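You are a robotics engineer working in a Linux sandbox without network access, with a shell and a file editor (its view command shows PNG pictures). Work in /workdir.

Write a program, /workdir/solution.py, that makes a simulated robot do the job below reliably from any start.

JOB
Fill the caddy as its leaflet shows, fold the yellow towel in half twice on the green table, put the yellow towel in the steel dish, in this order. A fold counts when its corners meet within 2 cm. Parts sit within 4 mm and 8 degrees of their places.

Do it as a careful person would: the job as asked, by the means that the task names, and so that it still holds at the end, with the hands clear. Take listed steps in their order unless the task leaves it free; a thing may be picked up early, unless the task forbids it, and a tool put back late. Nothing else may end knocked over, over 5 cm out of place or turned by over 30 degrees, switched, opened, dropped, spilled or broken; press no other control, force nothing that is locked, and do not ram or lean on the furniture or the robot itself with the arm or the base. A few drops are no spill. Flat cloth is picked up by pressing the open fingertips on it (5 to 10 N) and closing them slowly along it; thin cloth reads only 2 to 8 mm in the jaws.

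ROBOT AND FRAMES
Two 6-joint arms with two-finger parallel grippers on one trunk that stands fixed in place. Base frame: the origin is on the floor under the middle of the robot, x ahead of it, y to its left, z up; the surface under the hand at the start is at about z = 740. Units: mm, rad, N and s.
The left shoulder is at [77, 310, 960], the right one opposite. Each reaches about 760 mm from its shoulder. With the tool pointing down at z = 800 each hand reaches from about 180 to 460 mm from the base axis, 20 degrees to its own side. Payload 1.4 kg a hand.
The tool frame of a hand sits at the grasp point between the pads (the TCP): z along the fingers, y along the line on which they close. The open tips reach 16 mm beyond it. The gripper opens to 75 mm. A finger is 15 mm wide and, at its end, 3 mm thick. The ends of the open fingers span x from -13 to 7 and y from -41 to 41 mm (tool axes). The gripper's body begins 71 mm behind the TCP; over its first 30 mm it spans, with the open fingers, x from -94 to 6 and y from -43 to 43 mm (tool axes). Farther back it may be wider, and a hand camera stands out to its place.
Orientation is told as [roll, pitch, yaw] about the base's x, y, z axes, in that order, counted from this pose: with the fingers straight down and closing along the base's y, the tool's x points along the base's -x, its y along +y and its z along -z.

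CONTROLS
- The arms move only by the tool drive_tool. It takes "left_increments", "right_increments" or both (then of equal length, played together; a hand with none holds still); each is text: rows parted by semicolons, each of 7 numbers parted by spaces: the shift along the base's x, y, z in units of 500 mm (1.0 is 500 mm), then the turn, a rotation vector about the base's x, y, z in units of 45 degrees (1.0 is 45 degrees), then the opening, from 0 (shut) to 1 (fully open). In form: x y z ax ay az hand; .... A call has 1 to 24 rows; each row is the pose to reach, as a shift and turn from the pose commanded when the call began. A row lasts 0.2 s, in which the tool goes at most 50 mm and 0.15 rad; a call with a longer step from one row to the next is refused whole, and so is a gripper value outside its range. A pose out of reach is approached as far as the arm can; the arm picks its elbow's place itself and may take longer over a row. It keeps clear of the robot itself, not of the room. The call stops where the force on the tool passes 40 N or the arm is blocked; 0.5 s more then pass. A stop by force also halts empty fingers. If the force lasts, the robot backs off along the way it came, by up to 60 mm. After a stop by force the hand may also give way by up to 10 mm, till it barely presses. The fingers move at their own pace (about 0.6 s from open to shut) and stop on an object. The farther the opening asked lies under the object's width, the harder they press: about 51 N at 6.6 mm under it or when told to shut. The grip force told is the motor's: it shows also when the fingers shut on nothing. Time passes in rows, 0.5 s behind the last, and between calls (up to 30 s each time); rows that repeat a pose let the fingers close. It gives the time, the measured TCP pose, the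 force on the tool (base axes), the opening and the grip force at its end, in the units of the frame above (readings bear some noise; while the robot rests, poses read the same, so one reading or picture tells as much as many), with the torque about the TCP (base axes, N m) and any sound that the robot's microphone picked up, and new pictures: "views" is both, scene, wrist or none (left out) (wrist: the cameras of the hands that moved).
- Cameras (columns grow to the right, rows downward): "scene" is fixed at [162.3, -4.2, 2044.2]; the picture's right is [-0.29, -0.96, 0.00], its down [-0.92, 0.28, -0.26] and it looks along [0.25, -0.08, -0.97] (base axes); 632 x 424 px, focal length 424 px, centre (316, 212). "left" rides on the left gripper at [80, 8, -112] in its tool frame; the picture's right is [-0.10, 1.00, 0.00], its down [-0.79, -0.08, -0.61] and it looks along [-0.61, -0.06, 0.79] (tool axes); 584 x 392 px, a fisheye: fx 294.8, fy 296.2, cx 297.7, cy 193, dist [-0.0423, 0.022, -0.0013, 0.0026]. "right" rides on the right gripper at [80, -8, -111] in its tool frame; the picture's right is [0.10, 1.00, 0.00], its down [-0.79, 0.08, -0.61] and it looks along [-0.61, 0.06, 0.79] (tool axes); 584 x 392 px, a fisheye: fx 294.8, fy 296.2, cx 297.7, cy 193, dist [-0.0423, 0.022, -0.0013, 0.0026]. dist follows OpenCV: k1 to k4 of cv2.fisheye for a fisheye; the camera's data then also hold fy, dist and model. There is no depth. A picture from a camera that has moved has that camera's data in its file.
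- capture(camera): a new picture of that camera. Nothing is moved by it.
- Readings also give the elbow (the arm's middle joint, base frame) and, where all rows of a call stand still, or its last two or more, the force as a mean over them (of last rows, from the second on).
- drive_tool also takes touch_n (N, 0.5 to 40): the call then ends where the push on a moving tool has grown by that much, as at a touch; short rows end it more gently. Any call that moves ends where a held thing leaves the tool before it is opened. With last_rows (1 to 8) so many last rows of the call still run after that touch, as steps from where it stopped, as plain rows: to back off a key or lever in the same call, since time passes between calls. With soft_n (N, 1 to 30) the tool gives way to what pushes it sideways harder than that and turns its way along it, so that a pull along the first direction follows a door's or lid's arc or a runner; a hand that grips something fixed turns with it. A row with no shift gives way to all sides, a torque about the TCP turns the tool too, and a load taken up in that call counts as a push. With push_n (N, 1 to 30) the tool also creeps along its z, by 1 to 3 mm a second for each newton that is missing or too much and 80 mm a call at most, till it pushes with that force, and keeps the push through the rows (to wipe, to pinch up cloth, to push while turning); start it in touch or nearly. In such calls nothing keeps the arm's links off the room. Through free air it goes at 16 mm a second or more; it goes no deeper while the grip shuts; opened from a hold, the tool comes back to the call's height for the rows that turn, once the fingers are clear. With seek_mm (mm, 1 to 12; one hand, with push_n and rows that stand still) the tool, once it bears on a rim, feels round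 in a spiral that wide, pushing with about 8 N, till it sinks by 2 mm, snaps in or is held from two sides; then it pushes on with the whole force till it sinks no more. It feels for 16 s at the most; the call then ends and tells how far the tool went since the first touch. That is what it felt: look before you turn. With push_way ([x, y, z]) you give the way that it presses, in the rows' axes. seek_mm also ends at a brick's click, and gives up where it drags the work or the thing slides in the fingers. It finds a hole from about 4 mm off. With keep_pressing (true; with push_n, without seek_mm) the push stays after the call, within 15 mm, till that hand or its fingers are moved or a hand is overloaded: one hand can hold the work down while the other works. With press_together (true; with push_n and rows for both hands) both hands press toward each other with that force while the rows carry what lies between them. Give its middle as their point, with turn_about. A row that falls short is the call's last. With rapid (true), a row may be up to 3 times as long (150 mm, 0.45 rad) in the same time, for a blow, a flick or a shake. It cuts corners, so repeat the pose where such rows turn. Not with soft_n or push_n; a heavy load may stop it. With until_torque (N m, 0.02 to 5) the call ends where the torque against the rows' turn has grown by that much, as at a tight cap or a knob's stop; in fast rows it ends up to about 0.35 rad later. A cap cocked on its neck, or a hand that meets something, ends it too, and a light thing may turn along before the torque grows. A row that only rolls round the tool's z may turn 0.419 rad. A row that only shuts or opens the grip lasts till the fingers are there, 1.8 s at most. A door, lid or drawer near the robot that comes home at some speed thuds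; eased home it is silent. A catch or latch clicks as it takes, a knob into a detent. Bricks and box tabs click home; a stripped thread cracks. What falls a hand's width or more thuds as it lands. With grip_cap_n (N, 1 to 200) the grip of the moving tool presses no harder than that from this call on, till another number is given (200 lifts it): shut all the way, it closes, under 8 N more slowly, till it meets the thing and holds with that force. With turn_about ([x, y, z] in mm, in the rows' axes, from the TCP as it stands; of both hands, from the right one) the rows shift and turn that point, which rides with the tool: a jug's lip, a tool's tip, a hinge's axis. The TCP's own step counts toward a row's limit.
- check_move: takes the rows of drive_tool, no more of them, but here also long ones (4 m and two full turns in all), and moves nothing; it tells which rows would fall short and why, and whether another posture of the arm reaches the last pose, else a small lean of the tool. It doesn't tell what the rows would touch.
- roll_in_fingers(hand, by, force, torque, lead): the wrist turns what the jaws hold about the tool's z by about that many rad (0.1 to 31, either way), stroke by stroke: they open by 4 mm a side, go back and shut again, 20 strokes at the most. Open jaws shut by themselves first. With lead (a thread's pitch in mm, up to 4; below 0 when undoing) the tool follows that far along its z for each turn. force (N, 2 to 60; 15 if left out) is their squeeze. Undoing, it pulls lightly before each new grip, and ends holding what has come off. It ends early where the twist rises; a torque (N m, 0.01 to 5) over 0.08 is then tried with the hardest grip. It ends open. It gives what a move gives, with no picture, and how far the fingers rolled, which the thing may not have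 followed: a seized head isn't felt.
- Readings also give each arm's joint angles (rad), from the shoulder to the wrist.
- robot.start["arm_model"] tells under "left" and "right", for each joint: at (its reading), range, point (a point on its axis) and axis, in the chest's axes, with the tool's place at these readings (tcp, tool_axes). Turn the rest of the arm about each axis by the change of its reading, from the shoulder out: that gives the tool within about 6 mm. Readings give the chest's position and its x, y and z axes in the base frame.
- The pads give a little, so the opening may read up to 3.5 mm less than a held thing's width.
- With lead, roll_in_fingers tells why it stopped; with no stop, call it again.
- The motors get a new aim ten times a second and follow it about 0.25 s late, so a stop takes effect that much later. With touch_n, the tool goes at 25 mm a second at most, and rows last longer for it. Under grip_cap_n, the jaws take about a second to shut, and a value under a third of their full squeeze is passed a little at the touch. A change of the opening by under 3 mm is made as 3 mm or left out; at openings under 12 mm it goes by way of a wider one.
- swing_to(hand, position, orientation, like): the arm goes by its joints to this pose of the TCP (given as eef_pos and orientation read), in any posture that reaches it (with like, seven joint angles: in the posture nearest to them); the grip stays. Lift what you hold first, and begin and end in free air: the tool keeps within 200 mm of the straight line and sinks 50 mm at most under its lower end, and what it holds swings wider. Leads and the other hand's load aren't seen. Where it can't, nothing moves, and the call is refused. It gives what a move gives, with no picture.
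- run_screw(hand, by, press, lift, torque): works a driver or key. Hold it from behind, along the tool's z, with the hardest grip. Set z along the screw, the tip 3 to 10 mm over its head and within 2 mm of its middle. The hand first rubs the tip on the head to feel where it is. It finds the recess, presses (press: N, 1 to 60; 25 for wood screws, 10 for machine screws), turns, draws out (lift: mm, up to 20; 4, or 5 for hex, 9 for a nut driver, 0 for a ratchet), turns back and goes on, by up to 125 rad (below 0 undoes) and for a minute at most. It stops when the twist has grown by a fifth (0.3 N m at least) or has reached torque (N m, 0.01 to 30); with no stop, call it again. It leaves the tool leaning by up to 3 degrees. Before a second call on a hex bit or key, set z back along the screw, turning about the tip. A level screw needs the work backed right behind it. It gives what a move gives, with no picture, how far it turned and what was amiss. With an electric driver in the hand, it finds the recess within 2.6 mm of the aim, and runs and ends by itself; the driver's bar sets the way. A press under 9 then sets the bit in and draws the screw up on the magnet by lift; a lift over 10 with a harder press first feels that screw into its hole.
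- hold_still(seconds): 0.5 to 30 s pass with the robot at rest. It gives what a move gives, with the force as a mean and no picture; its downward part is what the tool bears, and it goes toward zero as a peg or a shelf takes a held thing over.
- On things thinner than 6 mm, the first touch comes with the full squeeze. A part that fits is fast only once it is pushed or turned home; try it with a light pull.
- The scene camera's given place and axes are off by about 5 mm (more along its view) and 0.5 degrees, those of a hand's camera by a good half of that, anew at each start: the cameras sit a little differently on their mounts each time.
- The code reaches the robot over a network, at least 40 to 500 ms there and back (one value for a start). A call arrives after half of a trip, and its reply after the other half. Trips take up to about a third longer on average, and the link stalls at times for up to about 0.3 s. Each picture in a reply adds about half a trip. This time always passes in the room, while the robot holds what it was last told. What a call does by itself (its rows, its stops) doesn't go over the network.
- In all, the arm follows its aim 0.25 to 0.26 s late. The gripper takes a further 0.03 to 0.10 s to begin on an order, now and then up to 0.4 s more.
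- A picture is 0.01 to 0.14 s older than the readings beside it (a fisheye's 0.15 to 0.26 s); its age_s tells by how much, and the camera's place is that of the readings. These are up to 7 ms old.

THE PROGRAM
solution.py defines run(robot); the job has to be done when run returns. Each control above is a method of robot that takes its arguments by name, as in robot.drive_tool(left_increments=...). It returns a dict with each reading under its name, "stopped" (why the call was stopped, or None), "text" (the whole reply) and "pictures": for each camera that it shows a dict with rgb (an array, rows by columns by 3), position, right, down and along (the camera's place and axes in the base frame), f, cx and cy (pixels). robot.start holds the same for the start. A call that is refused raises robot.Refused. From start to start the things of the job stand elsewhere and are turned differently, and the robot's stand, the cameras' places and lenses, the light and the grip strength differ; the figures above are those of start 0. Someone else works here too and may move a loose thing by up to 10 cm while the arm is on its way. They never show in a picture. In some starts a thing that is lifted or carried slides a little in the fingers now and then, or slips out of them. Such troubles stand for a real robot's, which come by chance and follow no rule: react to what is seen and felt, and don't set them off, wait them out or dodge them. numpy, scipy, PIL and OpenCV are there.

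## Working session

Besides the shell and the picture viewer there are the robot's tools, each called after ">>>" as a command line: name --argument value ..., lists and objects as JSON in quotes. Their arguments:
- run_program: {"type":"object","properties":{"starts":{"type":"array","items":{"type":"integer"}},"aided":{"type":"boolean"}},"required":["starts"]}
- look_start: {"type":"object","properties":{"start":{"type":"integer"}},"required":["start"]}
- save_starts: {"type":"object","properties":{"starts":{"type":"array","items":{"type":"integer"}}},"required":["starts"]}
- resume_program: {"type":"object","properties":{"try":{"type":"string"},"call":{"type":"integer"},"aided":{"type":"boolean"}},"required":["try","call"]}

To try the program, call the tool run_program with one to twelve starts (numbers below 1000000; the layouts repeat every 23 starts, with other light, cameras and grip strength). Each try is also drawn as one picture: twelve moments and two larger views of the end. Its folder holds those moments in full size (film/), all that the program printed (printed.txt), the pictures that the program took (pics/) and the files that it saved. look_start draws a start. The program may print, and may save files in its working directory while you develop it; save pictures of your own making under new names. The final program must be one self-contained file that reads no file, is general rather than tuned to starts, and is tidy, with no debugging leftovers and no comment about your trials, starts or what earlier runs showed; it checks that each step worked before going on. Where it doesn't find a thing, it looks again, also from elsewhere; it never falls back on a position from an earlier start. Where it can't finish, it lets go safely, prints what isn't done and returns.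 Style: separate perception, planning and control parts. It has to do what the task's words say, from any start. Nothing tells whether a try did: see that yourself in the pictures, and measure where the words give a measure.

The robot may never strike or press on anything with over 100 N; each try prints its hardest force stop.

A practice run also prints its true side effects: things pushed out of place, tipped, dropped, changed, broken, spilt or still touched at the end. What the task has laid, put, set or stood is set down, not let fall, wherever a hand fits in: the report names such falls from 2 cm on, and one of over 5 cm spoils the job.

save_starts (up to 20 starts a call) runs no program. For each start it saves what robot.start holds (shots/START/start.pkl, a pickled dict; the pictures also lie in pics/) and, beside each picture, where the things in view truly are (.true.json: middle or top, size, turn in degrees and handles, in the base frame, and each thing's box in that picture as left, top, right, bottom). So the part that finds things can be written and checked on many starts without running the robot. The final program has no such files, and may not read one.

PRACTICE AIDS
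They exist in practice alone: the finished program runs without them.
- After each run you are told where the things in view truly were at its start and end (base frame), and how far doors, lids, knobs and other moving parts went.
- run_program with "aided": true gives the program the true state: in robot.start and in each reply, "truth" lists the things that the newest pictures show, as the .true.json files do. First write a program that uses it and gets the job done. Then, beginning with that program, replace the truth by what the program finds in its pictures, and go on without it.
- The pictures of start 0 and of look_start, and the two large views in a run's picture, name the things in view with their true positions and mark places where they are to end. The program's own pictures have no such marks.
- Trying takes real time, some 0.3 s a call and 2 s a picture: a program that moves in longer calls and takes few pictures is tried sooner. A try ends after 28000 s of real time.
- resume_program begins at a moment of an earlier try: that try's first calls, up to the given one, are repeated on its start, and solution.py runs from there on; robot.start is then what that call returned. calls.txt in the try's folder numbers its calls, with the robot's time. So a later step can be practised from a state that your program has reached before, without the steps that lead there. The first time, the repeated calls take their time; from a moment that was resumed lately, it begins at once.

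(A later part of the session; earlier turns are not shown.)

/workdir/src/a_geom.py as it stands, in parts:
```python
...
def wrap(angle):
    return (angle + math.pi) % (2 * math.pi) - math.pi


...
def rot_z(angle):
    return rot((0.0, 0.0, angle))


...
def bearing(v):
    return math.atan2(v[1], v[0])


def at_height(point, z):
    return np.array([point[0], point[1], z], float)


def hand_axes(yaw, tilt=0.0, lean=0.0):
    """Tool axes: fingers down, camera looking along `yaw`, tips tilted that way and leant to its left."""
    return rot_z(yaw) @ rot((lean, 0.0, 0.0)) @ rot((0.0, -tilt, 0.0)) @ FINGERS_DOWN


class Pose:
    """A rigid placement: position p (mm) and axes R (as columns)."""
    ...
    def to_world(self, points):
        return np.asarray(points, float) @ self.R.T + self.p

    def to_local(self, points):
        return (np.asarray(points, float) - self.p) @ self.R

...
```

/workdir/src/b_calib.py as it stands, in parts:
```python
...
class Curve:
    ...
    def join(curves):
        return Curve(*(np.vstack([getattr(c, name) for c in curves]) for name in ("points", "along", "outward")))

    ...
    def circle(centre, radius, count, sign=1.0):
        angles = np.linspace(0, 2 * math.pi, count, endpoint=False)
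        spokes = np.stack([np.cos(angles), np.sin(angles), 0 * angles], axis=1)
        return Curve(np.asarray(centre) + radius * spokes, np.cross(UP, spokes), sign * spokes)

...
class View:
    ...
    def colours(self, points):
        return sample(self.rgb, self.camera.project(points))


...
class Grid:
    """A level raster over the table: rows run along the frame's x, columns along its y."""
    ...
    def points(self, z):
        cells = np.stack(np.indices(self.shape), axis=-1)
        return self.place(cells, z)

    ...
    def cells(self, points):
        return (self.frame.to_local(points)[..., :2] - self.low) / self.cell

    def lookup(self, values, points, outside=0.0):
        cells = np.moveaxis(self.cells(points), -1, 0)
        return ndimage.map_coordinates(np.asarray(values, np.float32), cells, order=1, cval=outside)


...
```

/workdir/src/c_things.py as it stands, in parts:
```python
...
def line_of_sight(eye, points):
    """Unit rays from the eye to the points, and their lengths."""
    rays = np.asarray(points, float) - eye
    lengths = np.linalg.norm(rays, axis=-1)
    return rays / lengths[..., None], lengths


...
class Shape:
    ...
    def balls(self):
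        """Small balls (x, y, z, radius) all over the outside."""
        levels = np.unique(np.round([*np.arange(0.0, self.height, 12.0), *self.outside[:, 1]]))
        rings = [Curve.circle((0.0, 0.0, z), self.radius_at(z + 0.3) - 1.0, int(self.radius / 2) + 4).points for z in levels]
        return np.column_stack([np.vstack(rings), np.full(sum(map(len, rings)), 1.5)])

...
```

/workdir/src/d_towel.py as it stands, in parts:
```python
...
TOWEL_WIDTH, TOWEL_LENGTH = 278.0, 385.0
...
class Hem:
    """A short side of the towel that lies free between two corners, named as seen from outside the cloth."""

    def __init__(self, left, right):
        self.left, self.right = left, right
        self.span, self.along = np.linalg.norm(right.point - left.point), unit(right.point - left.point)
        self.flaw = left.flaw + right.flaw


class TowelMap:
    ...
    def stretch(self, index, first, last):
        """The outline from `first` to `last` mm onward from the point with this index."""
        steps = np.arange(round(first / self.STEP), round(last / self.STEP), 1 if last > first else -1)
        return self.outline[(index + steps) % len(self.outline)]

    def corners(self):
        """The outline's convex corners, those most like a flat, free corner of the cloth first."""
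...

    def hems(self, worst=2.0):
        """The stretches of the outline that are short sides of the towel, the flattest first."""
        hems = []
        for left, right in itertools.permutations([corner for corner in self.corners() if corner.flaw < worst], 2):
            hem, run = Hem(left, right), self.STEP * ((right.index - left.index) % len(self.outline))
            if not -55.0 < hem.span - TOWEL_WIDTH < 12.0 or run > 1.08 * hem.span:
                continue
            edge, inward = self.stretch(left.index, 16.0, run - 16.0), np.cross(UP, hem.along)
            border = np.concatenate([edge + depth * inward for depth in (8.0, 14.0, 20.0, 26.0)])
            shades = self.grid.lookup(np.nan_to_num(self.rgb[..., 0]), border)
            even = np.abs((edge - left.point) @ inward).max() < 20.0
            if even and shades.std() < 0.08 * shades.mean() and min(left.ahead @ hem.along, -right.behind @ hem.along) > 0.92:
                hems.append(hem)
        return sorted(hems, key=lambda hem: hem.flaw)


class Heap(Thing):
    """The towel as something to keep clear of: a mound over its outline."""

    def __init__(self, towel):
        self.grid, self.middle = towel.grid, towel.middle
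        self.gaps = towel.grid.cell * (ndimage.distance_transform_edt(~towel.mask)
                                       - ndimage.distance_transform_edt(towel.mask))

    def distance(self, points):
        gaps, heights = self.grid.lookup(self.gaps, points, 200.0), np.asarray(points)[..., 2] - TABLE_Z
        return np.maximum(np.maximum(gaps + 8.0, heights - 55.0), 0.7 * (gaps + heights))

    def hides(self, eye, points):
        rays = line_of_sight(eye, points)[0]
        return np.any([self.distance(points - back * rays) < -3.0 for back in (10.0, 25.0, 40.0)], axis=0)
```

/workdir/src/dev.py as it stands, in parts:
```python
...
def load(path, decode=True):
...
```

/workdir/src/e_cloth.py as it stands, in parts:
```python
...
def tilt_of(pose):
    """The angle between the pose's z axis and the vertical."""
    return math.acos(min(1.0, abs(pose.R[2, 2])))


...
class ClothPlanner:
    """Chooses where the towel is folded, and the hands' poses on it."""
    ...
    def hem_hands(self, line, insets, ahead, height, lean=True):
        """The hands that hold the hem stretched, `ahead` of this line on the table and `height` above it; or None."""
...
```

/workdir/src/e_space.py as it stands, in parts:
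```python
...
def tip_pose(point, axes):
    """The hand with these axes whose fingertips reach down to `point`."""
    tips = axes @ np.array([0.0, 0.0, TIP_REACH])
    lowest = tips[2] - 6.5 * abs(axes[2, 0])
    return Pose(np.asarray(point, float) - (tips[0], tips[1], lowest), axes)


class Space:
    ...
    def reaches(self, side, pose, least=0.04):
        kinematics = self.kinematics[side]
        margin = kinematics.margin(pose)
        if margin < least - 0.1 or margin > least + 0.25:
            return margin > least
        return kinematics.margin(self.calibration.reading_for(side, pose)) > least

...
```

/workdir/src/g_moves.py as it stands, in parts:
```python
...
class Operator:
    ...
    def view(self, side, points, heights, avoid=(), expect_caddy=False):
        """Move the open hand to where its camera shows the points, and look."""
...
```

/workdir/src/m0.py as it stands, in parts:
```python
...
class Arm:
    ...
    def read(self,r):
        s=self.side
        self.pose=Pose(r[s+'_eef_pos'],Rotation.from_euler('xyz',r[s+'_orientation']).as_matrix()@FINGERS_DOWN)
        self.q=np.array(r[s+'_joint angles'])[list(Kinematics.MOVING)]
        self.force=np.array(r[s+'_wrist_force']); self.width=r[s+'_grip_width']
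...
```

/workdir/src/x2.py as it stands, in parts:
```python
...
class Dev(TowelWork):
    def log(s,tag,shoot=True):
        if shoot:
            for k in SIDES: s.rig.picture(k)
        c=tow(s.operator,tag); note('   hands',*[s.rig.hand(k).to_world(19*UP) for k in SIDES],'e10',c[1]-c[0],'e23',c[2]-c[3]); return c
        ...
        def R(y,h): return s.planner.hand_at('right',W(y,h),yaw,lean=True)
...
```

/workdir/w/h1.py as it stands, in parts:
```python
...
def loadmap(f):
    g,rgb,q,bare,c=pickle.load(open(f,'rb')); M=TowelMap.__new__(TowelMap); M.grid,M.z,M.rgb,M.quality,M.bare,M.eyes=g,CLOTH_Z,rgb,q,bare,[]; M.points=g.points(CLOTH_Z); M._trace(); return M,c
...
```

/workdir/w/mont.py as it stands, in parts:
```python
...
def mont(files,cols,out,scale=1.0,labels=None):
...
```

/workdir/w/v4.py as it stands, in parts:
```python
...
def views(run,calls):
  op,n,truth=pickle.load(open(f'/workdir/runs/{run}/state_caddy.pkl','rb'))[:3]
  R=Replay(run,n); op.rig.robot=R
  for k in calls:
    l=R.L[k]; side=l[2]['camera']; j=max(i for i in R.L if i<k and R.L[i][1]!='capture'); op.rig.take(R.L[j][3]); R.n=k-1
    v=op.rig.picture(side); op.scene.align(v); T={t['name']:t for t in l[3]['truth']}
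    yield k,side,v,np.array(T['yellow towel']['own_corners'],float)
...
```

View /workdir/w/a.png

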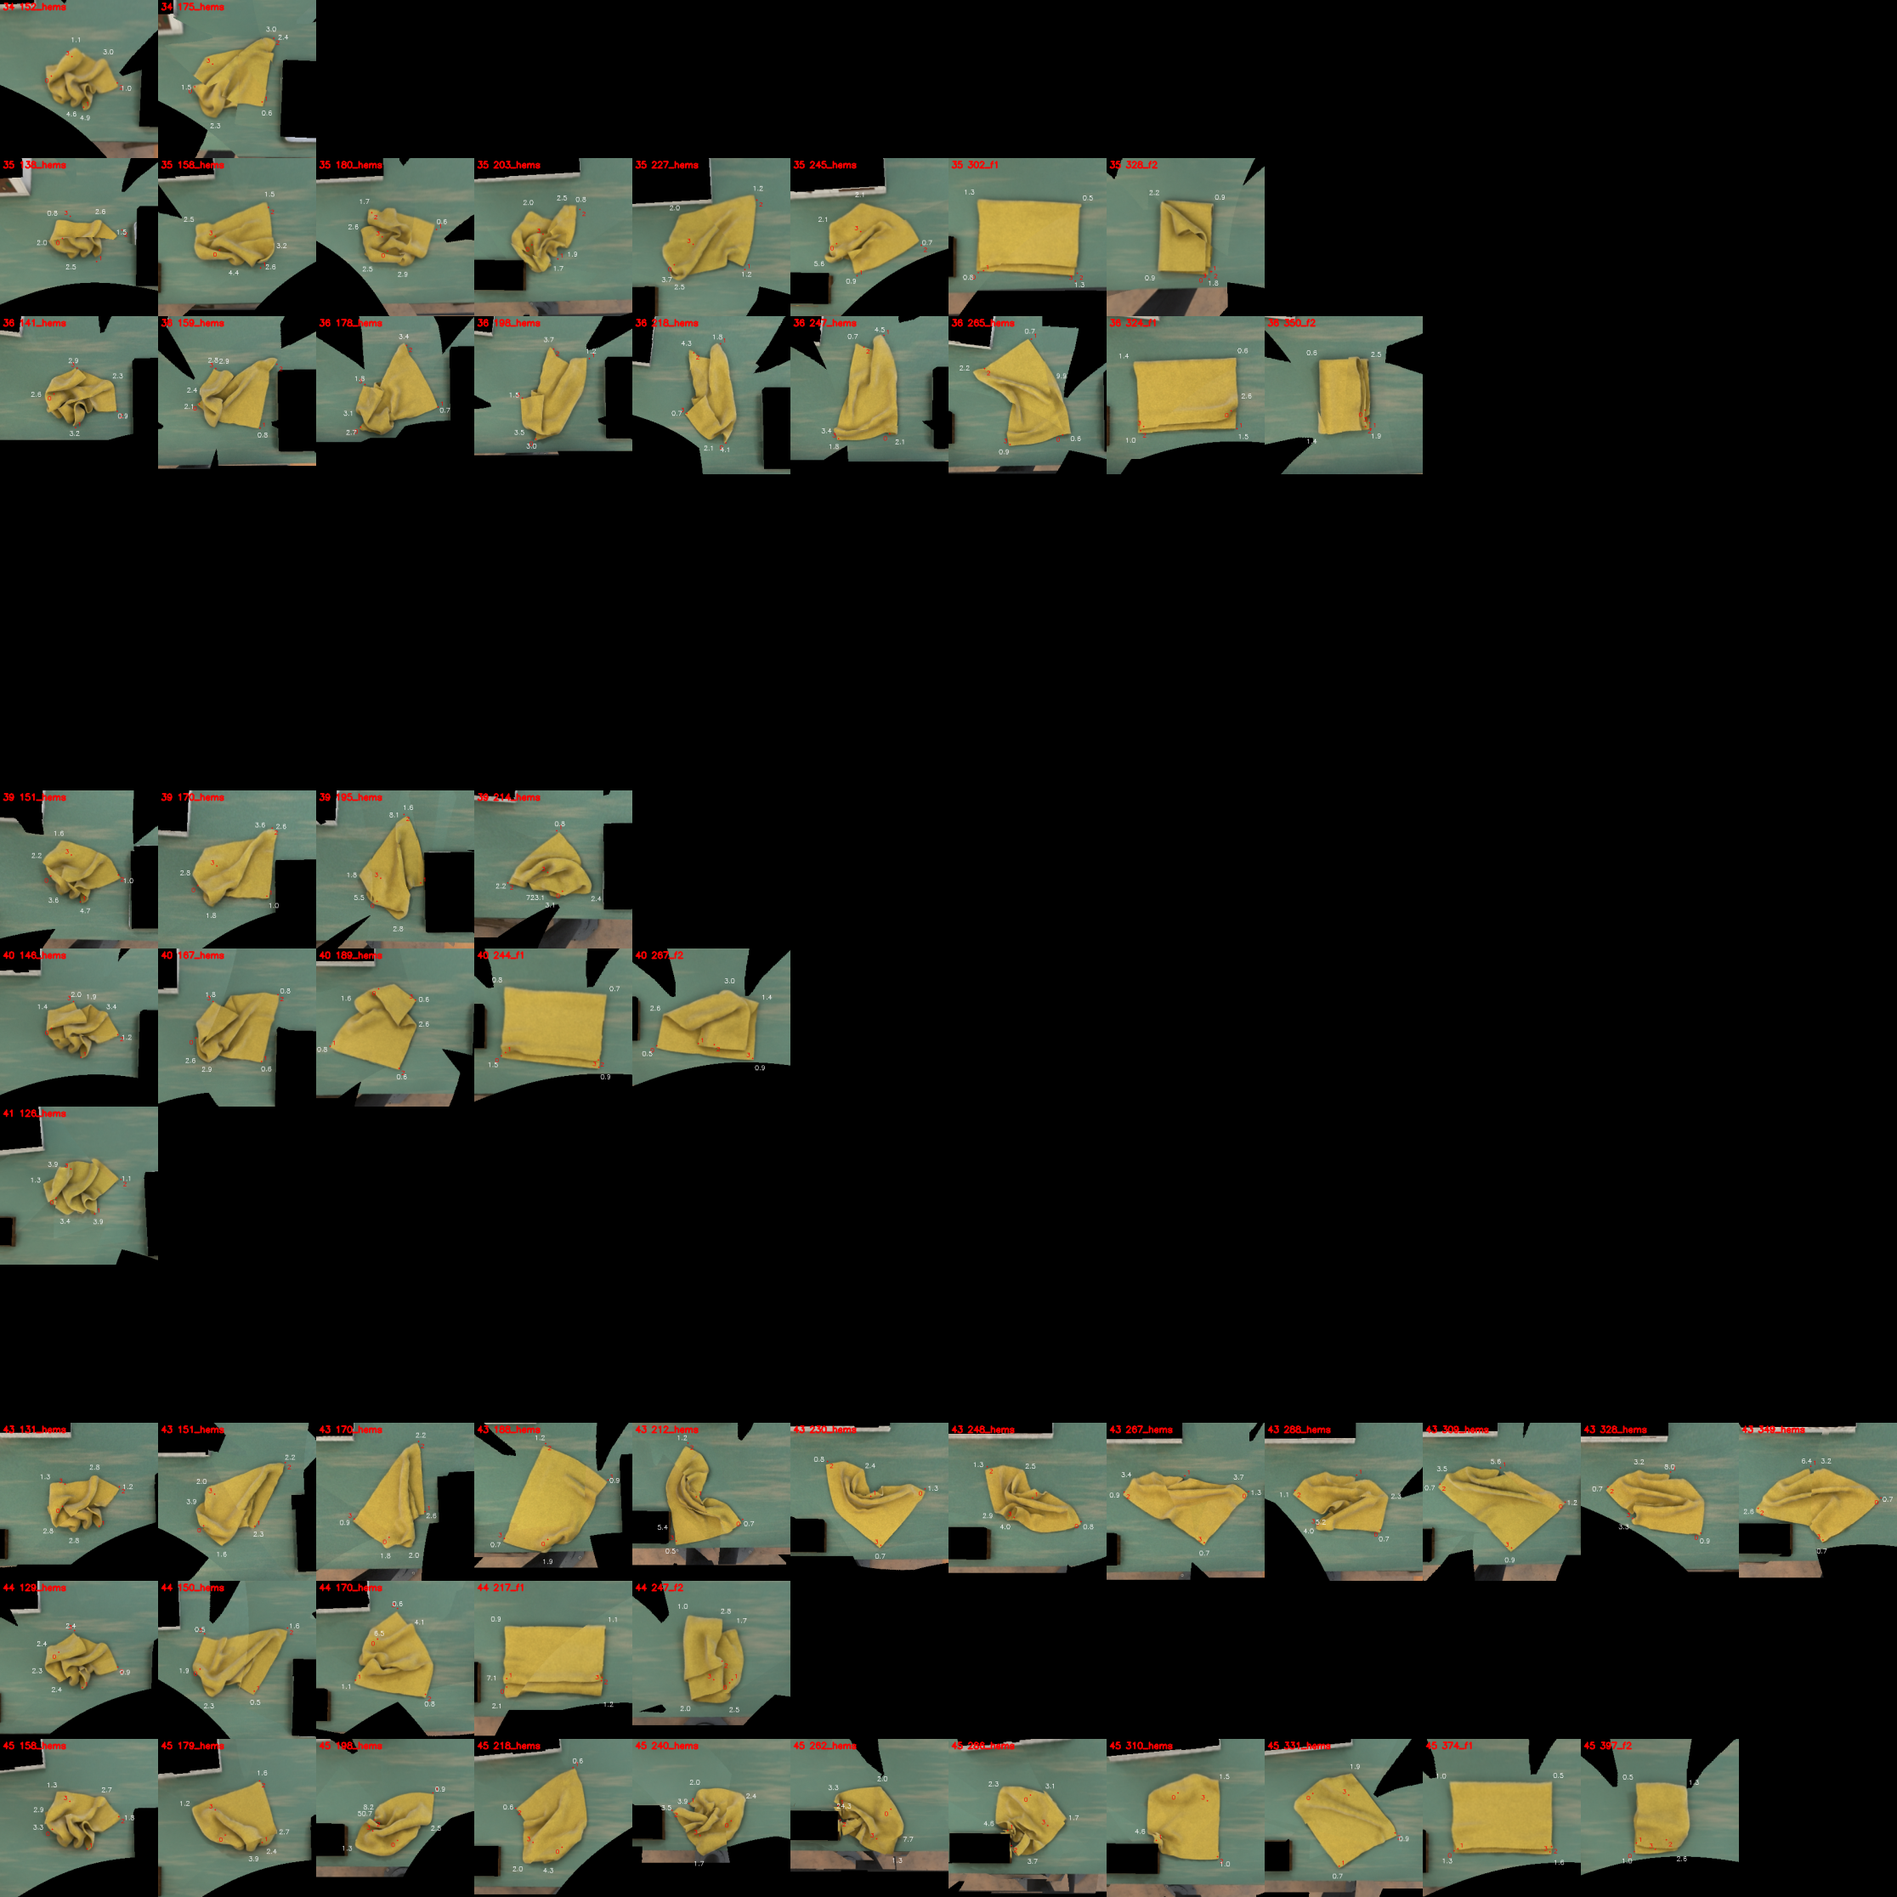

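```bash
cd /workdir && time python w/v4.py && grep -n "^class \|^def \|    def " src/b_calib.py
```

```text
19:def finger_thickness(z):
23:def finger_far_edge(z):
27:def sample(image, pixels):
38:def greenness(rgb):
42:def is_table(rgb):
47:def is_wood(rgb):
52:def balanced(rgb):
63:class Curve:
66:    def __init__(self, points, along, outward):
72:    def join(curves):
76:    def line(start, end, outward, spacing):
81:    def circle(centre, radius, count, sign=1.0):
86:    def placed(self, pose):
89:    def in_picture(self, camera):
99:def profiles(image, pixels, normals, offsets):
106:def peak_offsets(strength, offsets, least, choice=None):
119:def falling_edges(image, pixels, normals, reach, least, inside_over=None):
129:def robust_fit(residuals, start, information, steps, spread, dilution=1.0, rounds=3):
143:def finger_outline(width):
159:def hand_shadow(camera, width):
176:class View:
179:    def __init__(self, side, picture, tool_read, q, width):
187:    def mask_hand(self, mount):
191:    def colours(self, points):
195:def measure_mount(views, nominal):
208:        def residuals(twist):
224:class Grid:
227:    def __init__(self, low, high, cell, frame=None):
232:    def points(self, z):
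236:    def place(self, cells, z):
242:    def cells(self, points):
245:    def lookup(self, values, points, outside=0.0):
250:def caddy_outline(empty):
259:def caddy_pose(state):
263:def search_caddy(view, grid, yaws, empty):
289:def table_pose(state):
293:def table_outline(state):
302:def search_table(views):
322:class ArmErrors:
331:    def __init__(self, kinematics):
334:    def loads(self, q):
342:    def true_tool(self, read, q, state):
350:    def slopes(self, q, point):
361:class Calibration:
368:    def __init__(self, kinematics):
377:    def caddy(self):
381:    def table(self):
384:    def inside_table(self, points):
388:    def _restart(self, part, values, spread):
393:    def set_table(self, values):
397:    def set_caddy(self, values):
401:    def loosen_caddy(self, shift):
404:    def true_tool(self, side, read, q):
407:    def reading_for(self, side, wanted):
415:    def place(self, view):
421:    def _prior(self, view):
430:    def _scene(self, view, local, outline):
435:    def _match(self, view, prior, guess, outline, hidden, with_caddy):
460:            def residuals(state):
468:    def absorb(self, view, empty, hidden):
real	0m5.949s
user	0m5.080s
sys	0m0.470s
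```

View /workdir/w/a.png

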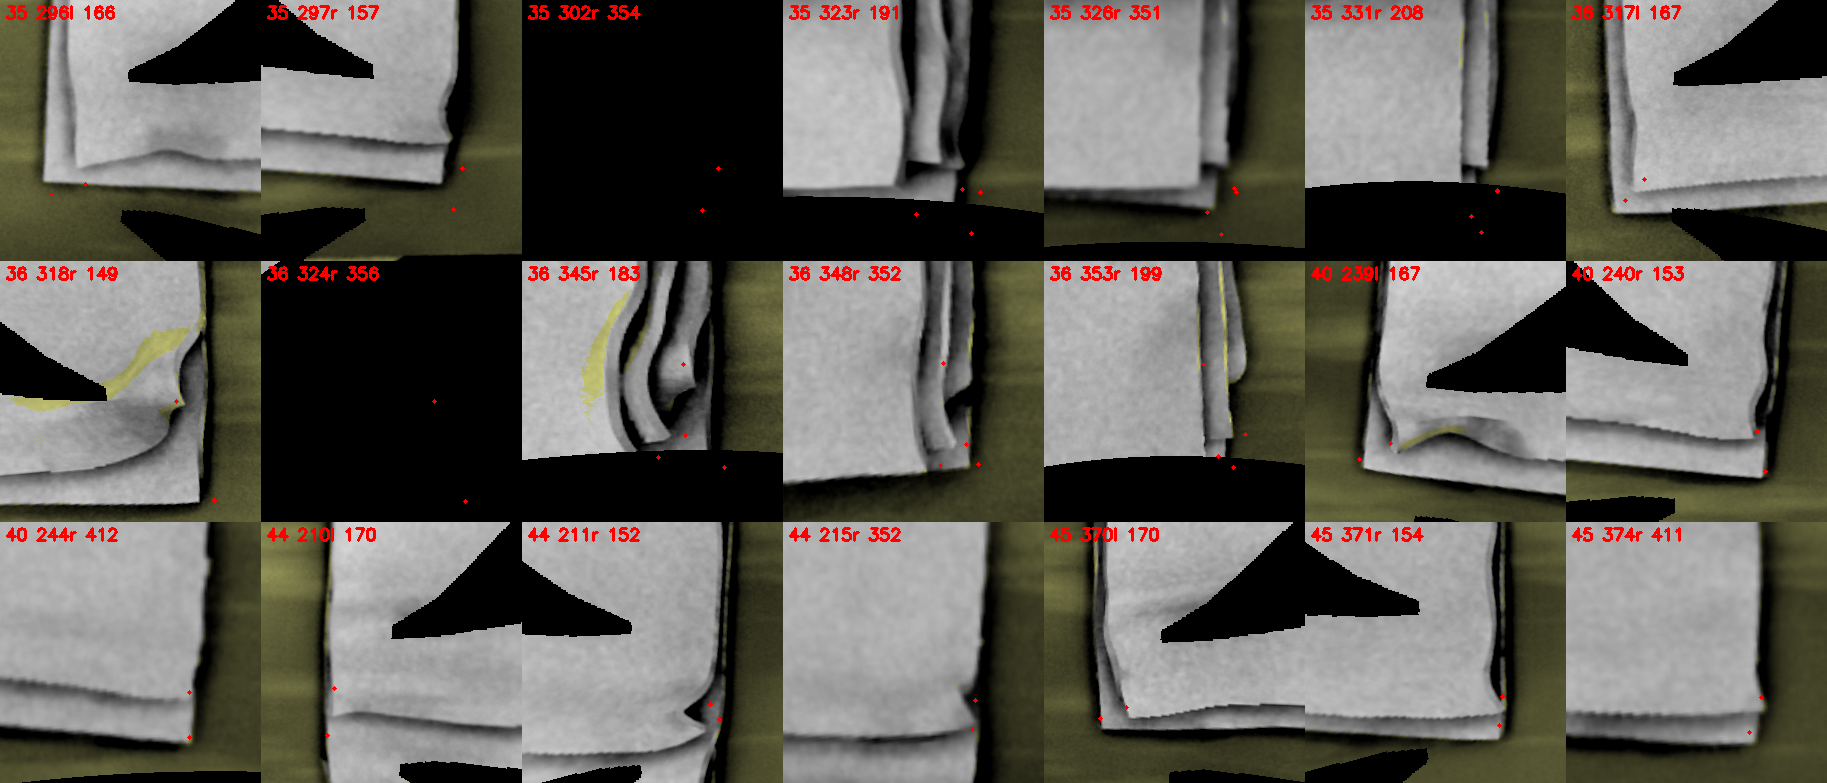

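```bash
cd /workdir && sed -n 176,194p src/b_calib.py && sed -n 224,248p src/b_calib.py && sed -n 404,420p src/b_calib.py && sed -n 468,502p src/b_calib.py && cat > w/v5.py <<'EOF'
import sys; sys.path.insert(0,'/workdir/w'); from v4 import *
def top_corner(view, frame, z):
    run = np.arange(65.0, -25.0, -0.5)
    depths = np.array([15.0, 15.0])
    for axis, spread in ((0, 30.0), (1, 30.0), (0, 14.0), (1, 14.0)):
        lines = depths[1 - axis] + np.linspace(4.0, 4.0 + spread, 12)
        rgb = view.colours(at_height(frame.p, z) + lines[:, None, None] * frame.R[:, 1 - axis] + run[:, None] * frame.R[:, axis])
        shade = ndimage.gaussian_filter(np.log(rgb[..., 0] + rgb[..., 1] + 10.0), 0.7)
        ends = (shade[:, :-5] - shade[:, 5:] > 0.13) | (rgb[:, 5:, 1] < 1.2 * rgb[:, 5:, 2])
        if ends.any(axis=1).mean() < 0.7: return None
        depths[axis] = np.median(run[ends.argmax(axis=1)][ends.any(axis=1)]) - 2.5
    return at_height(frame.to_world((*depths, 0.0)), z)
ims=[];lab=[]
for run,calls in (('35',(296,297,323,326,331)),('36',(317,318,345,348,353)),('40',(239,240,244)),('44',(210,211,215)),('45',(370,371,374))):
    for k,side,v,c in views('019_start'+run,calls):
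      m=c[np.argsort(c[:,1]*(1 if side=='right' else -1))[:2]].mean(0); g=Grid(m[:2]-(35,35 if side=='right' else 95),m[:2]+(95,95 if side=='right' else 35),.5)
      F=Pose(m,np.diag([1,1 if side=='right' else -1,1])); t=top_corner(v,F,750)
      im=np.nan_to_num(v.colours(g.points(750))).clip(0,255).astype(np.uint8)[...,::-1].copy()
      if t is not None: p=g.cells(t); cv2.circle(im,(int(p[1]),int(p[0])),3,(0,0,255),-1)
      ims.append(im[::-1,::-1].copy()); lab.append(f'{run} {k}{side[0]}')
mont(ims,7,'/workdir/w/a.png',scale=.7,labels=lab)
EOF
python w/v5.py
```

```text
class View:
    """A hand camera's picture (NaN where the hand hides the scene) and where it was taken from."""

    def __init__(self, side, picture, tool_read, q, width):
        self.side, self.tool_read, self.q, self.width = side, tool_read, q, width
        self.camera = Camera(picture)
        self.whole = balanced(picture["rgb"])
        self.rgb = self.whole
        self.tool = tool_read
        self.slack = Pose(np.zeros(3), np.eye(3))

    def mask_hand(self, mount):
        self.rgb = self.whole.copy()
        self.rgb[hand_shadow(self.camera.at(mount), self.width)] = np.nan

    def colours(self, points):
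        return sample(self.rgb, self.camera.project(points))


class Grid:
    """A level raster over the table: rows run along the frame's x, columns along its y."""

    def __init__(self, low, high, cell, frame=None):
        self.low, self.cell = np.array(low, float), float(cell)
        self.frame = frame or Pose(np.zeros(3), np.eye(3))
        self.shape = tuple(int(n) + 1 for n in (np.array(high, float) - self.low) / cell)

    def points(self, z):
        cells = np.stack(np.indices(self.shape), axis=-1)
        return self.place(cells, z)

    def place(self, cells, z):
        flat = self.low + np.asarray(cells, float) * self.cell
        points = self.frame.to_world(np.concatenate([flat, np.zeros(flat.shape[:-1] + (1,))], axis=-1))
        points[..., 2] = z
        return points

    def cells(self, points):
        return (self.frame.to_local(points)[..., :2] - self.low) / self.cell

    def lookup(self, values, points, outside=0.0):
        cells = np.moveaxis(self.cells(points), -1, 0)
        return ndimage.map_coordinates(np.asarray(values, np.float32), cells, order=1, cval=outside)

    def true_tool(self, side, read, q):
        return self.errors[side].true_tool(read, q, self.state[self.slices[side]])

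    def reading_for(self, side, wanted):
        """The pose that the arm must read for its hand truly to be at `wanted`."""
        read = wanted
        for _ in range(2):
            true = self.true_tool(side, read, self.errors[side].kinematics.inverse(read)[0])
            read = wanted @ true.inverse() @ read
        return read

    def place(self, view):
        """Give the view the pose that the arm's model predicts."""
        view.tool = self.true_tool(view.side, view.tool_read, view.q)
        view.camera = view.camera.at(view.tool @ self.mounts[view.side])
        view.slack = Pose(np.zeros(3), np.eye(3))

    def absorb(self, view, empty, hidden):
        """Refine the view's pose and learn from it. Tells whether the caddy was seen (None: not in view)."""
        self.place(view)
        outline = caddy_outline(empty)
        guess, found = np.zeros(12), None
        link, prior = self._prior(view)
        points = self.caddy.to_world(outline.points)
        in_view = np.isfinite(view.colours(points)[:, 0]) & ~hidden(view.camera.pose.p, points)
        sight = self.caddy.p - view.camera.pose.p
        if self.has_caddy and in_view.sum() >= 50 and -sight[2] > 0.3 * np.linalg.norm(sight):
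            shift = np.hstack([np.eye(3), -skew(sight)])[:2] @ np.eye(12)[:6] - np.eye(12)[9:11]
            doubt = math.sqrt(np.trace(shift @ prior @ shift.T))
            if doubt > 2.5:
                reach = min(3.5 * doubt, 60.0) + 140
                grid = Grid(self.caddy.p[:2] - reach, self.caddy.p[:2] + reach, 2.0)
                turns = np.linspace(-1, 1, 7) * 2 * math.sqrt(prior[5, 5] + prior[11, 11])
                place = search_caddy(view, grid, self.state[self.CADDY][2] + turns, empty)[1]
                shift = np.vstack([shift, np.eye(12)[5] - np.eye(12)[11]])
                miss = self.state[self.CADDY] - place
                guess = prior @ shift.T @ np.linalg.solve(shift @ prior @ shift.T + np.diag((1.0, 1.0, 4e-4)), miss)
            local, covariance, seen, matched = self._match(view, prior, guess, outline, hidden, True)
            found = matched >= max(30, 0.5 * seen) and local @ np.linalg.solve(prior, local) < 60
        if not found:
            local, covariance, _, _ = self._match(view, prior, np.zeros(12), outline, hidden, False)
            if local @ np.linalg.solve(prior, local) > 40:
                return found
        refined = view.camera.pose.nudged(local[:6])
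        gain = self.covariance @ link.T @ np.linalg.inv(prior)
        self.state += gain @ local
        self.covariance -= gain @ (prior - covariance) @ gain.T
        self.place(view)
        view.slack = view.camera.pose @ refined.inverse()
        view.camera = view.camera.at(refined)
        view.tool = refined @ self.mounts[view.side].inverse()
        return found
```

View /workdir/w/a.png

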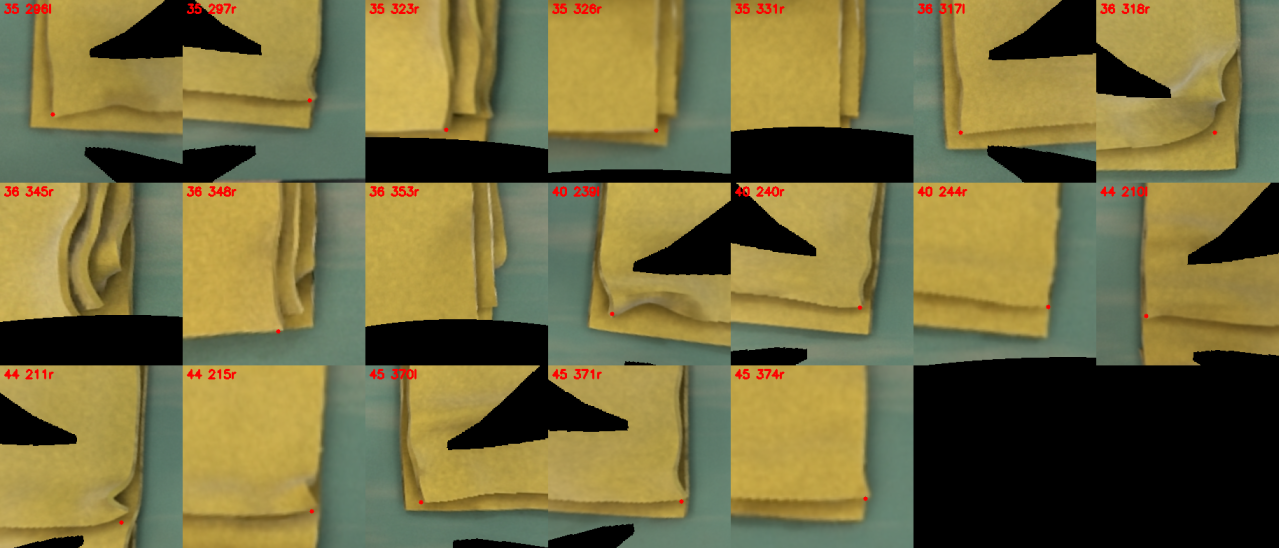

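```bash
cd /workdir && cat w/stops.py; for s in 34 39 41 43; do echo == $s; tail -3 runs/019_start$s/dbg.txt | cut -c1-230; done; python - <<'EOF'
import sys; sys.path.insert(0,'src'); import dev, numpy as np
for s in (34,39,41):
    L=dev.load(f'runs/019_start{s}/log.pkl',False)
    n,name,kw,r=L[-1]; print(s,n,name,r['stopped'],r['text'][:330].replace('\n',' | ')); print(r['right_joint angles'],r['right_eef_pos'],r['right_orientation'])
print(L[0][3]['arm_model']['right']['range'])
EOF
```

```text
import sys,glob; sys.path.insert(0,'/workdir/src')
import dev,numpy as np
for r in sorted(glob.glob(f'/workdir/runs/{sys.argv[1]}*')):
    for n,name,kw,rep in dev.load(r+'/log.pkl',False):
        t=rep.get('text','')
        if n and (rep.get('stopped') or 'out of reach' in t or 'sound' in t.lower()):
            print(r[-7:],n,name,(rep.get('stopped') or '')[:150],'|',[l[:200] for l in t.split('\n') if 'out of reach' in l or 'sound' in l.lower()],np.round(rep['left_eef_pos']),np.round(rep['right_eef_pos']))
== 34
175 drag right [474.4  -1.5 743. ] 1.49 [301.1  55.2 762. ]
177 sight right (array([32.5, 16.2,  0. ]), 3.37781576740362)
177 TROUBLE the right hand cannot reach the towel's corner
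== 39
216 sight right (array([-2.5,  0.5, -0. ]), 0.8086517805536495)
222 pinch right 40.0 6.0 tilt 0.0 width 3.6
231 TROUBLE the right hand was stopped on its way
== 41
128 sight right (array([-0.3,  2.8, -0.1]), 0.362946838361247)
134 pinch right 40.0 6.0 tilt 8.55 width 3.0
141 TROUBLE the right hand was stopped on its way
== 43
352 sight left (array([-2.1,  3.1,  0. ]), 1.1103145528506018)
357 pinch left 40.0 6.0 tilt 0.0 width 4.5
359 TROUBLE the right hand was stopped on its way
34 177 capture None takenTraceback (most recent call last):
  File "<stdin>", line 4, in <module>
KeyError: 'right_joint angles'
```

```bash
cd /workdir && python - <<'EOF'
import sys; sys.path.insert(0,'src'); import dev, numpy as np
for s in (39,41,43):
    L=dev.load(f'runs/019_start{s}/log.pkl',False)
    for n,name,kw,r in L[-2:]:
        if name!='capture': print(s,n,name,r['stopped'],[l[:260] for l in r['text'].split('\n') if 'reach' in l]); print('  ',r['right_joint angles'],r['right_eef_pos'],r['right_orientation'],r['left_eef_pos'])
print(L[0][3]['arm_model']['right']['range'])
EOF
```

```text
39 230 drive_tool None []
   [0.62, 0.831, 0.0, 0.723, 1.391, 1.705, -0.307] [458.5, -59.6, 962.0] [-0.189, -0.148, 0.927] [261.1, 512.8, 957.9]
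39 231 drive_tool None ['right hand out of reach, approached as far as the arm can: row 9 (row 9: joint 4 at its end (1 is at the shoulder); short by 5.0 mm and 0.035 rad)']
   [0.581, 0.66, 0.0, 0.787, 1.482, 1.693, 0.283] [421.3, -72.1, 1014.4] [-0.057, -0.239, 0.292] [261.2, 512.8, 957.9]
41 140 drive_tool None []
   [-0.052, 1.382, 0.0, 0.286, 1.045, 1.578, -0.759] [656.8, -362.4, 813.1] [-0.307, -0.3, 0.754] [272.6, 526.9, 957.9]
41 141 drive_tool stopped in row 16 (right hand): the arm was blocked; the commanded pose is now the measured one []
   [0.752, -0.607, 0.0, 1.827, 1.445, 1.733, 0.768] [176.2, -186.7, 1087.0] [0.241, -0.445, -0.11] [272.7, 526.9, 957.8]
43 358 drive_tool None []
   [-0.799, 0.206, 0.0, 1.676, 1.169, 1.614, -0.012] [266.1, -523.1, 957.3] [-0.045, -0.089, -0.785] [286.3, 8.8, 767.6]
43 359 drive_tool None ['right hand out of reach, approached as far as the arm can: row 24 (row 24: the arm would meet the other arm; short by 7.0 mm and 0.035 rad)']
   [0.456, 0.48, 0.0, 1.759, 0.881, 1.637, -1.918] [434.5, -174.6, 852.7] [0.002, 0.069, 2.373] [286.2, 8.9, 767.6]
[[-2.58309, 3.01942], [-1.53589, 2.05949], [0.0, 0.0], [0.03491, 3.05433], [-1.53589, 1.53589], [0.03491, 3.10669], [-2.05949, 2.05949]]
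```

```bash
cd /workdir && mkdir -p /tmp/rp && cd /tmp/rp && cat > /workdir/w/k1.py <<'EOF'
import sys,glob; sys.path.insert(0,'/workdir/w'); sys.path.insert(0,'/workdir/src')
from x2 import *
op=pickle.load(open('/workdir/runs/019_start40/state_caddy.pkl','rb'))[0]; sp=op.space; C=ClothPlanner(sp)
def mt(side,p,lean,least=.1):
    for t in np.arange(0,1.0,.05):
        if sp.reaches(side,tip_pose(p,hand_axes(0,t,lean)),least): return round(float(t),2)
for yc in (-104,-130,-154):
  for x in (385,405):
    print(yc,x,'right',[(l,mt('right',np.array([x,yc+81,765.]),-l),mt('right',np.array([x,yc+135,790.]),-l)) for l in (.55,.7,.85)],'left pinch',mt('left',np.array([x,yc-107,745.]),0))
for yc in (-104,-154):
    site=Pose((300,yc,CLOTH_Z),np.eye(3))
    for a,h in ((-45,400),(-20,400),(15,365),(110,275),(240,135),(300,60),(340,10),(50,0)):
        H=C.hem_hands(site,{'left':16,'right':16},a,h); print(yc,a,h,H and [round(tilt_of(x),2) for x in H.values()],H and round(sp.gap(*(sp.balls(s,x,0) for s,x in H.items()))))
EOF
python /workdir/w/k1.py
```

```text
-104 385 right [(0.55, 0.3, 0.55), (0.7, 0.45, 0.7), (0.85, 0.6, 0.85)] left pinch 0.95
-104 405 right [(0.55, 0.35, 0.6), (0.7, 0.5, 0.75), (0.85, 0.65, 0.85)] left pinch None
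-130 385 right [(0.55, 0.2, 0.4), (0.7, 0.35, 0.6), (0.85, 0.5, 0.75)] left pinch None
-130 405 right [(0.55, 0.25, 0.45), (0.7, 0.4, 0.6), (0.85, 0.55, 0.75)] left pinch None
-154 385 right [(0.55, 0.1, 0.35), (0.7, 0.25, 0.5), (0.85, 0.45, 0.65)] left pinch None
-154 405 right [(0.55, 0.15, 0.35), (0.7, 0.3, 0.5), (0.85, 0.45, 0.65)] left pinch None
-104 -45 400 [0.6, 0.69] 133
-104 -20 400 [0.6, 0.69] 128
-104 15 365 [0.5, 0.54] 110
-104 110 275 [0.3, 0.27] 82
-104 240 135 [0.35, 0.21] 79
-104 300 60 [0.45, 0.27] 83
-104 340 10 [0.6, 0.38] 89
-104 50 0 [0.0, 0.2] 62
-154 -45 400 [0.6, 0.75] 124
-154 -20 400 [0.6, 0.7] 120
-154 15 365 [0.55, 0.55] 110
-154 110 275 [0.4, 0.26] 89
-154 240 135 [0.45, 0.21] 86
-154 300 60 [0.6, 0.25] 92
-154 340 10 [0.7, 0.37] 95
-154 50 0 [0.0, 0.2] 62
```

```bash
cd /workdir && cp -r src src_019 && python - <<'EOF'
import re
p='src/d_towel.py'; s=open(p).read()
s=s.replace('''    """A short side of the towel that lies free between two corners, named as seen from outside the cloth."""

    def __init__(self, left, right):
        self.left, self.right = left, right
''','''    """A short side of the towel that lies free between two corners, named as seen from outside the cloth.

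    `flat` names the ends that lie flat; at the other one, if there is one, the cloth is bunched.
    """

    def __init__(self, left, right):
        self.left, self.right, self.flat = left, right, []
''')
a=s.index('    def hems(self'); b=s.index('class Heap')
s=s[:a]+'''    def straight_run(self, corner, sign):
        """How far the outline runs on from the corner, ahead (1) or behind (-1), without a bend."""
        points = self.stretch(corner.index, 0.0, sign * 420.0)
        chords = line_of_sight(points[0], points[10:])[0]
        turned = np.sum(chords[:-12] * line_of_sight(points[10:-12], points[22:])[0], axis=1) < 0.87
        return self.STEP * (14 + np.argmax([*turned, True]))

    def hems(self):
        """The stretches of the outline that are short sides of the towel, the flattest first."""
        hems, shade = [], np.nan_to_num(self.rgb[..., 0])
        for left, right in itertools.permutations([corner for corner in self.corners() if corner.flaw < 5.0], 2):
            hem, run = Hem(left, right), self.STEP * ((right.index - left.index) % len(self.outline))
            if not -55.0 < hem.span - TOWEL_WIDTH < 12.0 or run > 1.1 * hem.span:
                continue
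            edge, inward = self.stretch(left.index, 16.0, run - 16.0), np.cross(UP, hem.along)
            border = self.grid.lookup(shade, edge[:, None] + np.outer((8.0, 14.0, 20.0, 26.0), inward))
            for end, strip, along in (("left", border[:-35], left.ahead), ("right", border[35:], -right.behind)):
                if getattr(hem, end).flaw < 2.0 and along @ hem.along > 0.92 and strip.std() < 0.08 * strip.mean():
                    hem.flat.append(end)
            if hem.flat and np.abs((edge - left.point) @ inward).max() < 20.0:
                hems.append(hem)
        return sorted(hems, key=lambda hem: (-len(hem.flat), hem.flaw))

    def rectangle(self, yaw=0.0):
        """The rectangle that fits the outline's sides, with its x axis near this yaw."""
        turn = math.radians(cv2.minAreaRect(self.outline[:, :2].astype(np.float32))[2])
        frame = Pose(self.middle, rot_z(yaw + wrap(4 * (turn - yaw)) / 4))
        for _ in range(2):
            local = frame.to_local(self.outline)[:, :2]
            scaled = (local - (local.max(axis=0) + local.min(axis=0)) / 2) / np.ptp(local, axis=0)
            sides = [(sign * scaled[:, axis] > 0.25) & (np.abs(scaled[:, 1 - axis]) < 0.4)
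                     for axis in (0, 1) for sign in (-1, 1)]
            slopes = [np.polyfit(local[side, 1 - k // 2], local[side, k // 2], 1)[0] for k, side in enumerate(sides)]
            low, high = np.reshape([np.median(local[side, k // 2]) for k, side in enumerate(sides)], (2, 2)).T
            frame = frame @ Pose((*(low + high) / 2, 0.0), rot_z(np.mean(slopes * np.array([-1, -1, 1, 1]))))
        return Rectangle(frame, high - low, np.abs(np.max(np.abs(frame.to_local(self.outline)[:, :2]) - (high - low) / 2, axis=1)))


class Rectangle:
    """The folded towel's frame and size, and how far its outline strays from that."""

    def __init__(self, frame, size, strays):
        self.frame, self.size, self.stray = frame, size, float(np.quantile(strays, 0.95))

    def corner(self, x, y):
        """The frame at a corner (x and y are 1 or -1) whose axes run inward along the sides."""
        return self.frame @ Pose((x * self.size[0] / 2, y * self.size[1] / 2, 0.0), np.diag([-x, -y, 1.0]))

    def fits(self, length, width):
        return self.stray < 14.0 and all(-12.0 < excess < 24.0 for excess in self.size - (length, width))


def layer_ends(view, corner, z, uppermost):
    """Where the uppermost layer, or else the cloth as a whole, ends at this corner frame; None if that is not seen.

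    Lines are followed outward from within the cloth: a layer's edge shows as a sudden fall in brightness.
    """
    run, depths = np.arange(65.0, -30.0, -0.5), np.array([15.0, 15.0, 0.0])
    for axis, spread in ((0, 30.0), (1, 30.0), (0, 14.0), (1, 14.0)):
        lines = depths[1 - axis] + np.linspace(4.0, 4.0 + spread, 12)
        rgb = view.colours(at_height(corner.p, z) + lines[:, None, None] * corner.R[:, 1 - axis]
                           + run[:, None] * corner.R[:, axis])
        shade = ndimage.gaussian_filter(np.log(rgb[..., 0] + rgb[..., 1] + 10.0), 0.7)
        ends = (rgb[..., 0] < 1.35 * rgb[..., 2])[:, 3:-2] | uppermost & (shade[:, :-5] - shade[:, 5:] > 0.13)
        if ends.any(axis=1).mean() < 0.7:
            return None
        depths[axis] = np.median(run[ends.argmax(axis=1)][ends.any(axis=1)]) - (2.0 if uppermost else 1.0)
    return depths


'''+s[b:]
s=s.replace('''    rays = np.asarray(points, float) - eye''','''    rays = np.asarray(points, float) - eye''')
open(p,'w').write(s)
EOF
cat > w/h4.py <<'EOF'
import sys,glob; sys.path.insert(0,'/workdir/w'); sys.path.insert(0,'/workdir/src')
from x2 import *; from h1 import loadmap
np.set_printoptions(precision=0,suppress=True)
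ident=lambda c,k:int(np.argmin(np.linalg.norm(c[:,:2]-k.point[:2],axis=1))) if np.linalg.norm(c[:,:2]-k.point[:2],axis=1).min()<22 else -1
for r in sorted(glob.glob('/workdir/runs/01[89]*')):
    fs=sorted(glob.glob(r+'/map_*.pkl')); out=[]
    for i,f in enumerate(fs):
        M,c=loadmap(f)
        if not M.area: continue
        if i==0: print(r[-11:],[(ident(c,k),round(k.flaw,1),round(np.linalg.norm(k.point-M.middle)),round(57*bearing(k.point-M.middle))) for k in M.corners()[:4]])
        tag=glob.glob(r+'/top_'+f[-7:-4]+'*')[0].split('_')[-1][:-4]
        if tag in('f1','f2'): R=M.rectangle(); out.append(f'{tag}:{R.size} {R.stray:.0f}'); continue
        out.append(f[-7:-4]+':'+','.join(f"{ident(c,h.left)}{ident(c,h.right)}{''.join(e[0] for e in h.flat)}" for h in M.hems()))
    if out: print('    ',*out)
EOF
cd /tmp/rp && python /workdir/w/h4.py
```

```text
/018_start0 [(2, 0.6, 150, -84), (-1, 1.1, 120, 29), (-1, 4.1, 114, -41), (-1, 4.2, 113, 153)]
     150: 171:12lr,2-1l 191:12lr f1:[163. 278.] 21
/018_start1 [(2, 1.2, 142, -69), (-1, 1.9, 133, 98), (-1, 1.9, 120, -28), (-1, 2.6, 103, 26)]
     142: 161:12r,2-1l 183:12lr 202:12lr 220:12lr,-11r 240:12lr,-11r 261:12lr 281:12lr
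018_start10 [(2, 1.2, 154, -76), (-1, 3.6, 108, 162), (-1, 4.2, 113, 93), (-1, 4.8, 124, 34)]
     138: 156:12lr,2-1lr 177:12lr 196:12lr 214:12lr 233:12lr 254:12lr 274:12lr
/018_start2 [(2, 0.7, 157, -68), (-1, 1.0, 133, 60), (1, 2.6, 123, -142), (-1, 3.7, 119, 170)]
     139: 159:
018_start21 [(2, 1.1, 151, -103), (-1, 2.1, 114, 137), (3, 2.3, 103, 15), (-1, 2.4, 134, 102)]
     168: 186:12lr 204:12lr 223:12lr
/018_start4 [(2, 1.9, 165, -89), (-1, 2.0, 134, 82), (3, 3.0, 115, 40), (-1, 3.0, 137, 122)]
     173: 196: 216: 235: 257:2-1l 277: 296: 314:
/018_start5 [(-1, 1.7, 127, 79), (-1, 1.9, 121, 24), (-1, 2.5, 133, 115), (2, 3.2, 144, -96)]
     164: 183:12lr 206:12lr f1:[196. 286.] 8 f2:[191. 154.] 10
/018_start7 [(2, 0.7, 155, -87), (-1, 2.9, 136, 47), (1, 4.5, 130, -154), (-1, 4.7, 117, 150)]
     179:
/018_start8 [(2, 1.4, 154, -91), (-1, 1.8, 128, -43), (-1, 2.0, 130, 43), (-1, 2.5, 129, 80)]
     178: 197:12l 230: 249:12lr
/018_start9 [(2, 1.2, 155, -68), (-1, 2.7, 117, 30), (-1, 3.4, 123, 168), (-1, 3.5, 113, -26)]
     155: 175:12lr,2-1l 197:12lr 217:12lr 237:12lr 255:12lr 273:12lr 291:12lr
019_start34 [(2, 1.0, 151, -99), (-1, 1.1, 121, 6), (-1, 3.0, 123, -52), (-1, 4.6, 105, 166)]
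     152: 175:12l
019_start35 [(-1, 0.8, 108, 50), (-1, 1.5, 133, -81), (-1, 2.0, 114, 98), (-1, 2.5, 88, 159)]
     138: 158:-1-1l 180:12lr 203: 227:1-1lr,-1-1lr 245:12lr f1:[202. 285.] 3 f2:[201. 143.] 4
019_start36 [(2, 0.9, 152, -112), (-1, 2.3, 135, -67), (-1, 2.6, 136, 89), (3, 2.9, 105, 11)]
     141: 159: 178:12l 198: 218: 247: 265:3-1lr,1-1l f1:[198. 281.] 9 f2:[206. 139.] 5
019_start39 [(2, 1.0, 160, -101), (-1, 1.6, 130, 31), (-1, 2.2, 142, 71), (-1, 3.6, 122, 138)]
     151: 170:12l 195:2-1lr 214:
019_start40 [(2, 1.2, 155, -100), (-1, 1.4, 132, 62), (-1, 1.9, 97, -26), (3, 2.0, 99, 13)]
     146: 167:12lr,23l 189:12lr f1:[206. 283.] 5 f2:[175. 263.] 37
019_start41 [(2, 1.1, 153, -79), (-1, 1.3, 138, 85), (-1, 3.4, 116, 155), (-1, 3.9, 101, 52)]
     126:
019_start43 [(2, 1.2, 162, -71), (-1, 1.3, 133, 55), (-1, 2.8, 117, 168), (-1, 2.8, 131, 131)]
     131: 151: 170: 188:12lr 212: 230:30lr 248: 267:30lr 288:30r 309:30lr 328:30r 349:30lr,0-1l
019_start44 [(2, 0.9, 152, -103), (-1, 2.3, 134, 102), (-1, 2.4, 113, 136), (3, 2.4, 103, 15)]
     129: 150:12lr 170:12lr f1:[189. 282.] 7 f2:[215. 153.] 17
019_start45 [(-1, 1.3, 133, 40), (2, 1.8, 160, -89), (-1, 2.7, 122, -48), (-1, 2.9, 129, 81)]
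     158: 179:2-1lr 198: 218:12lr 240: 262: 286: 310: 331:12lr,2-1lr f1:[199. 283.] 4 f2:[194. 147.] 11
```

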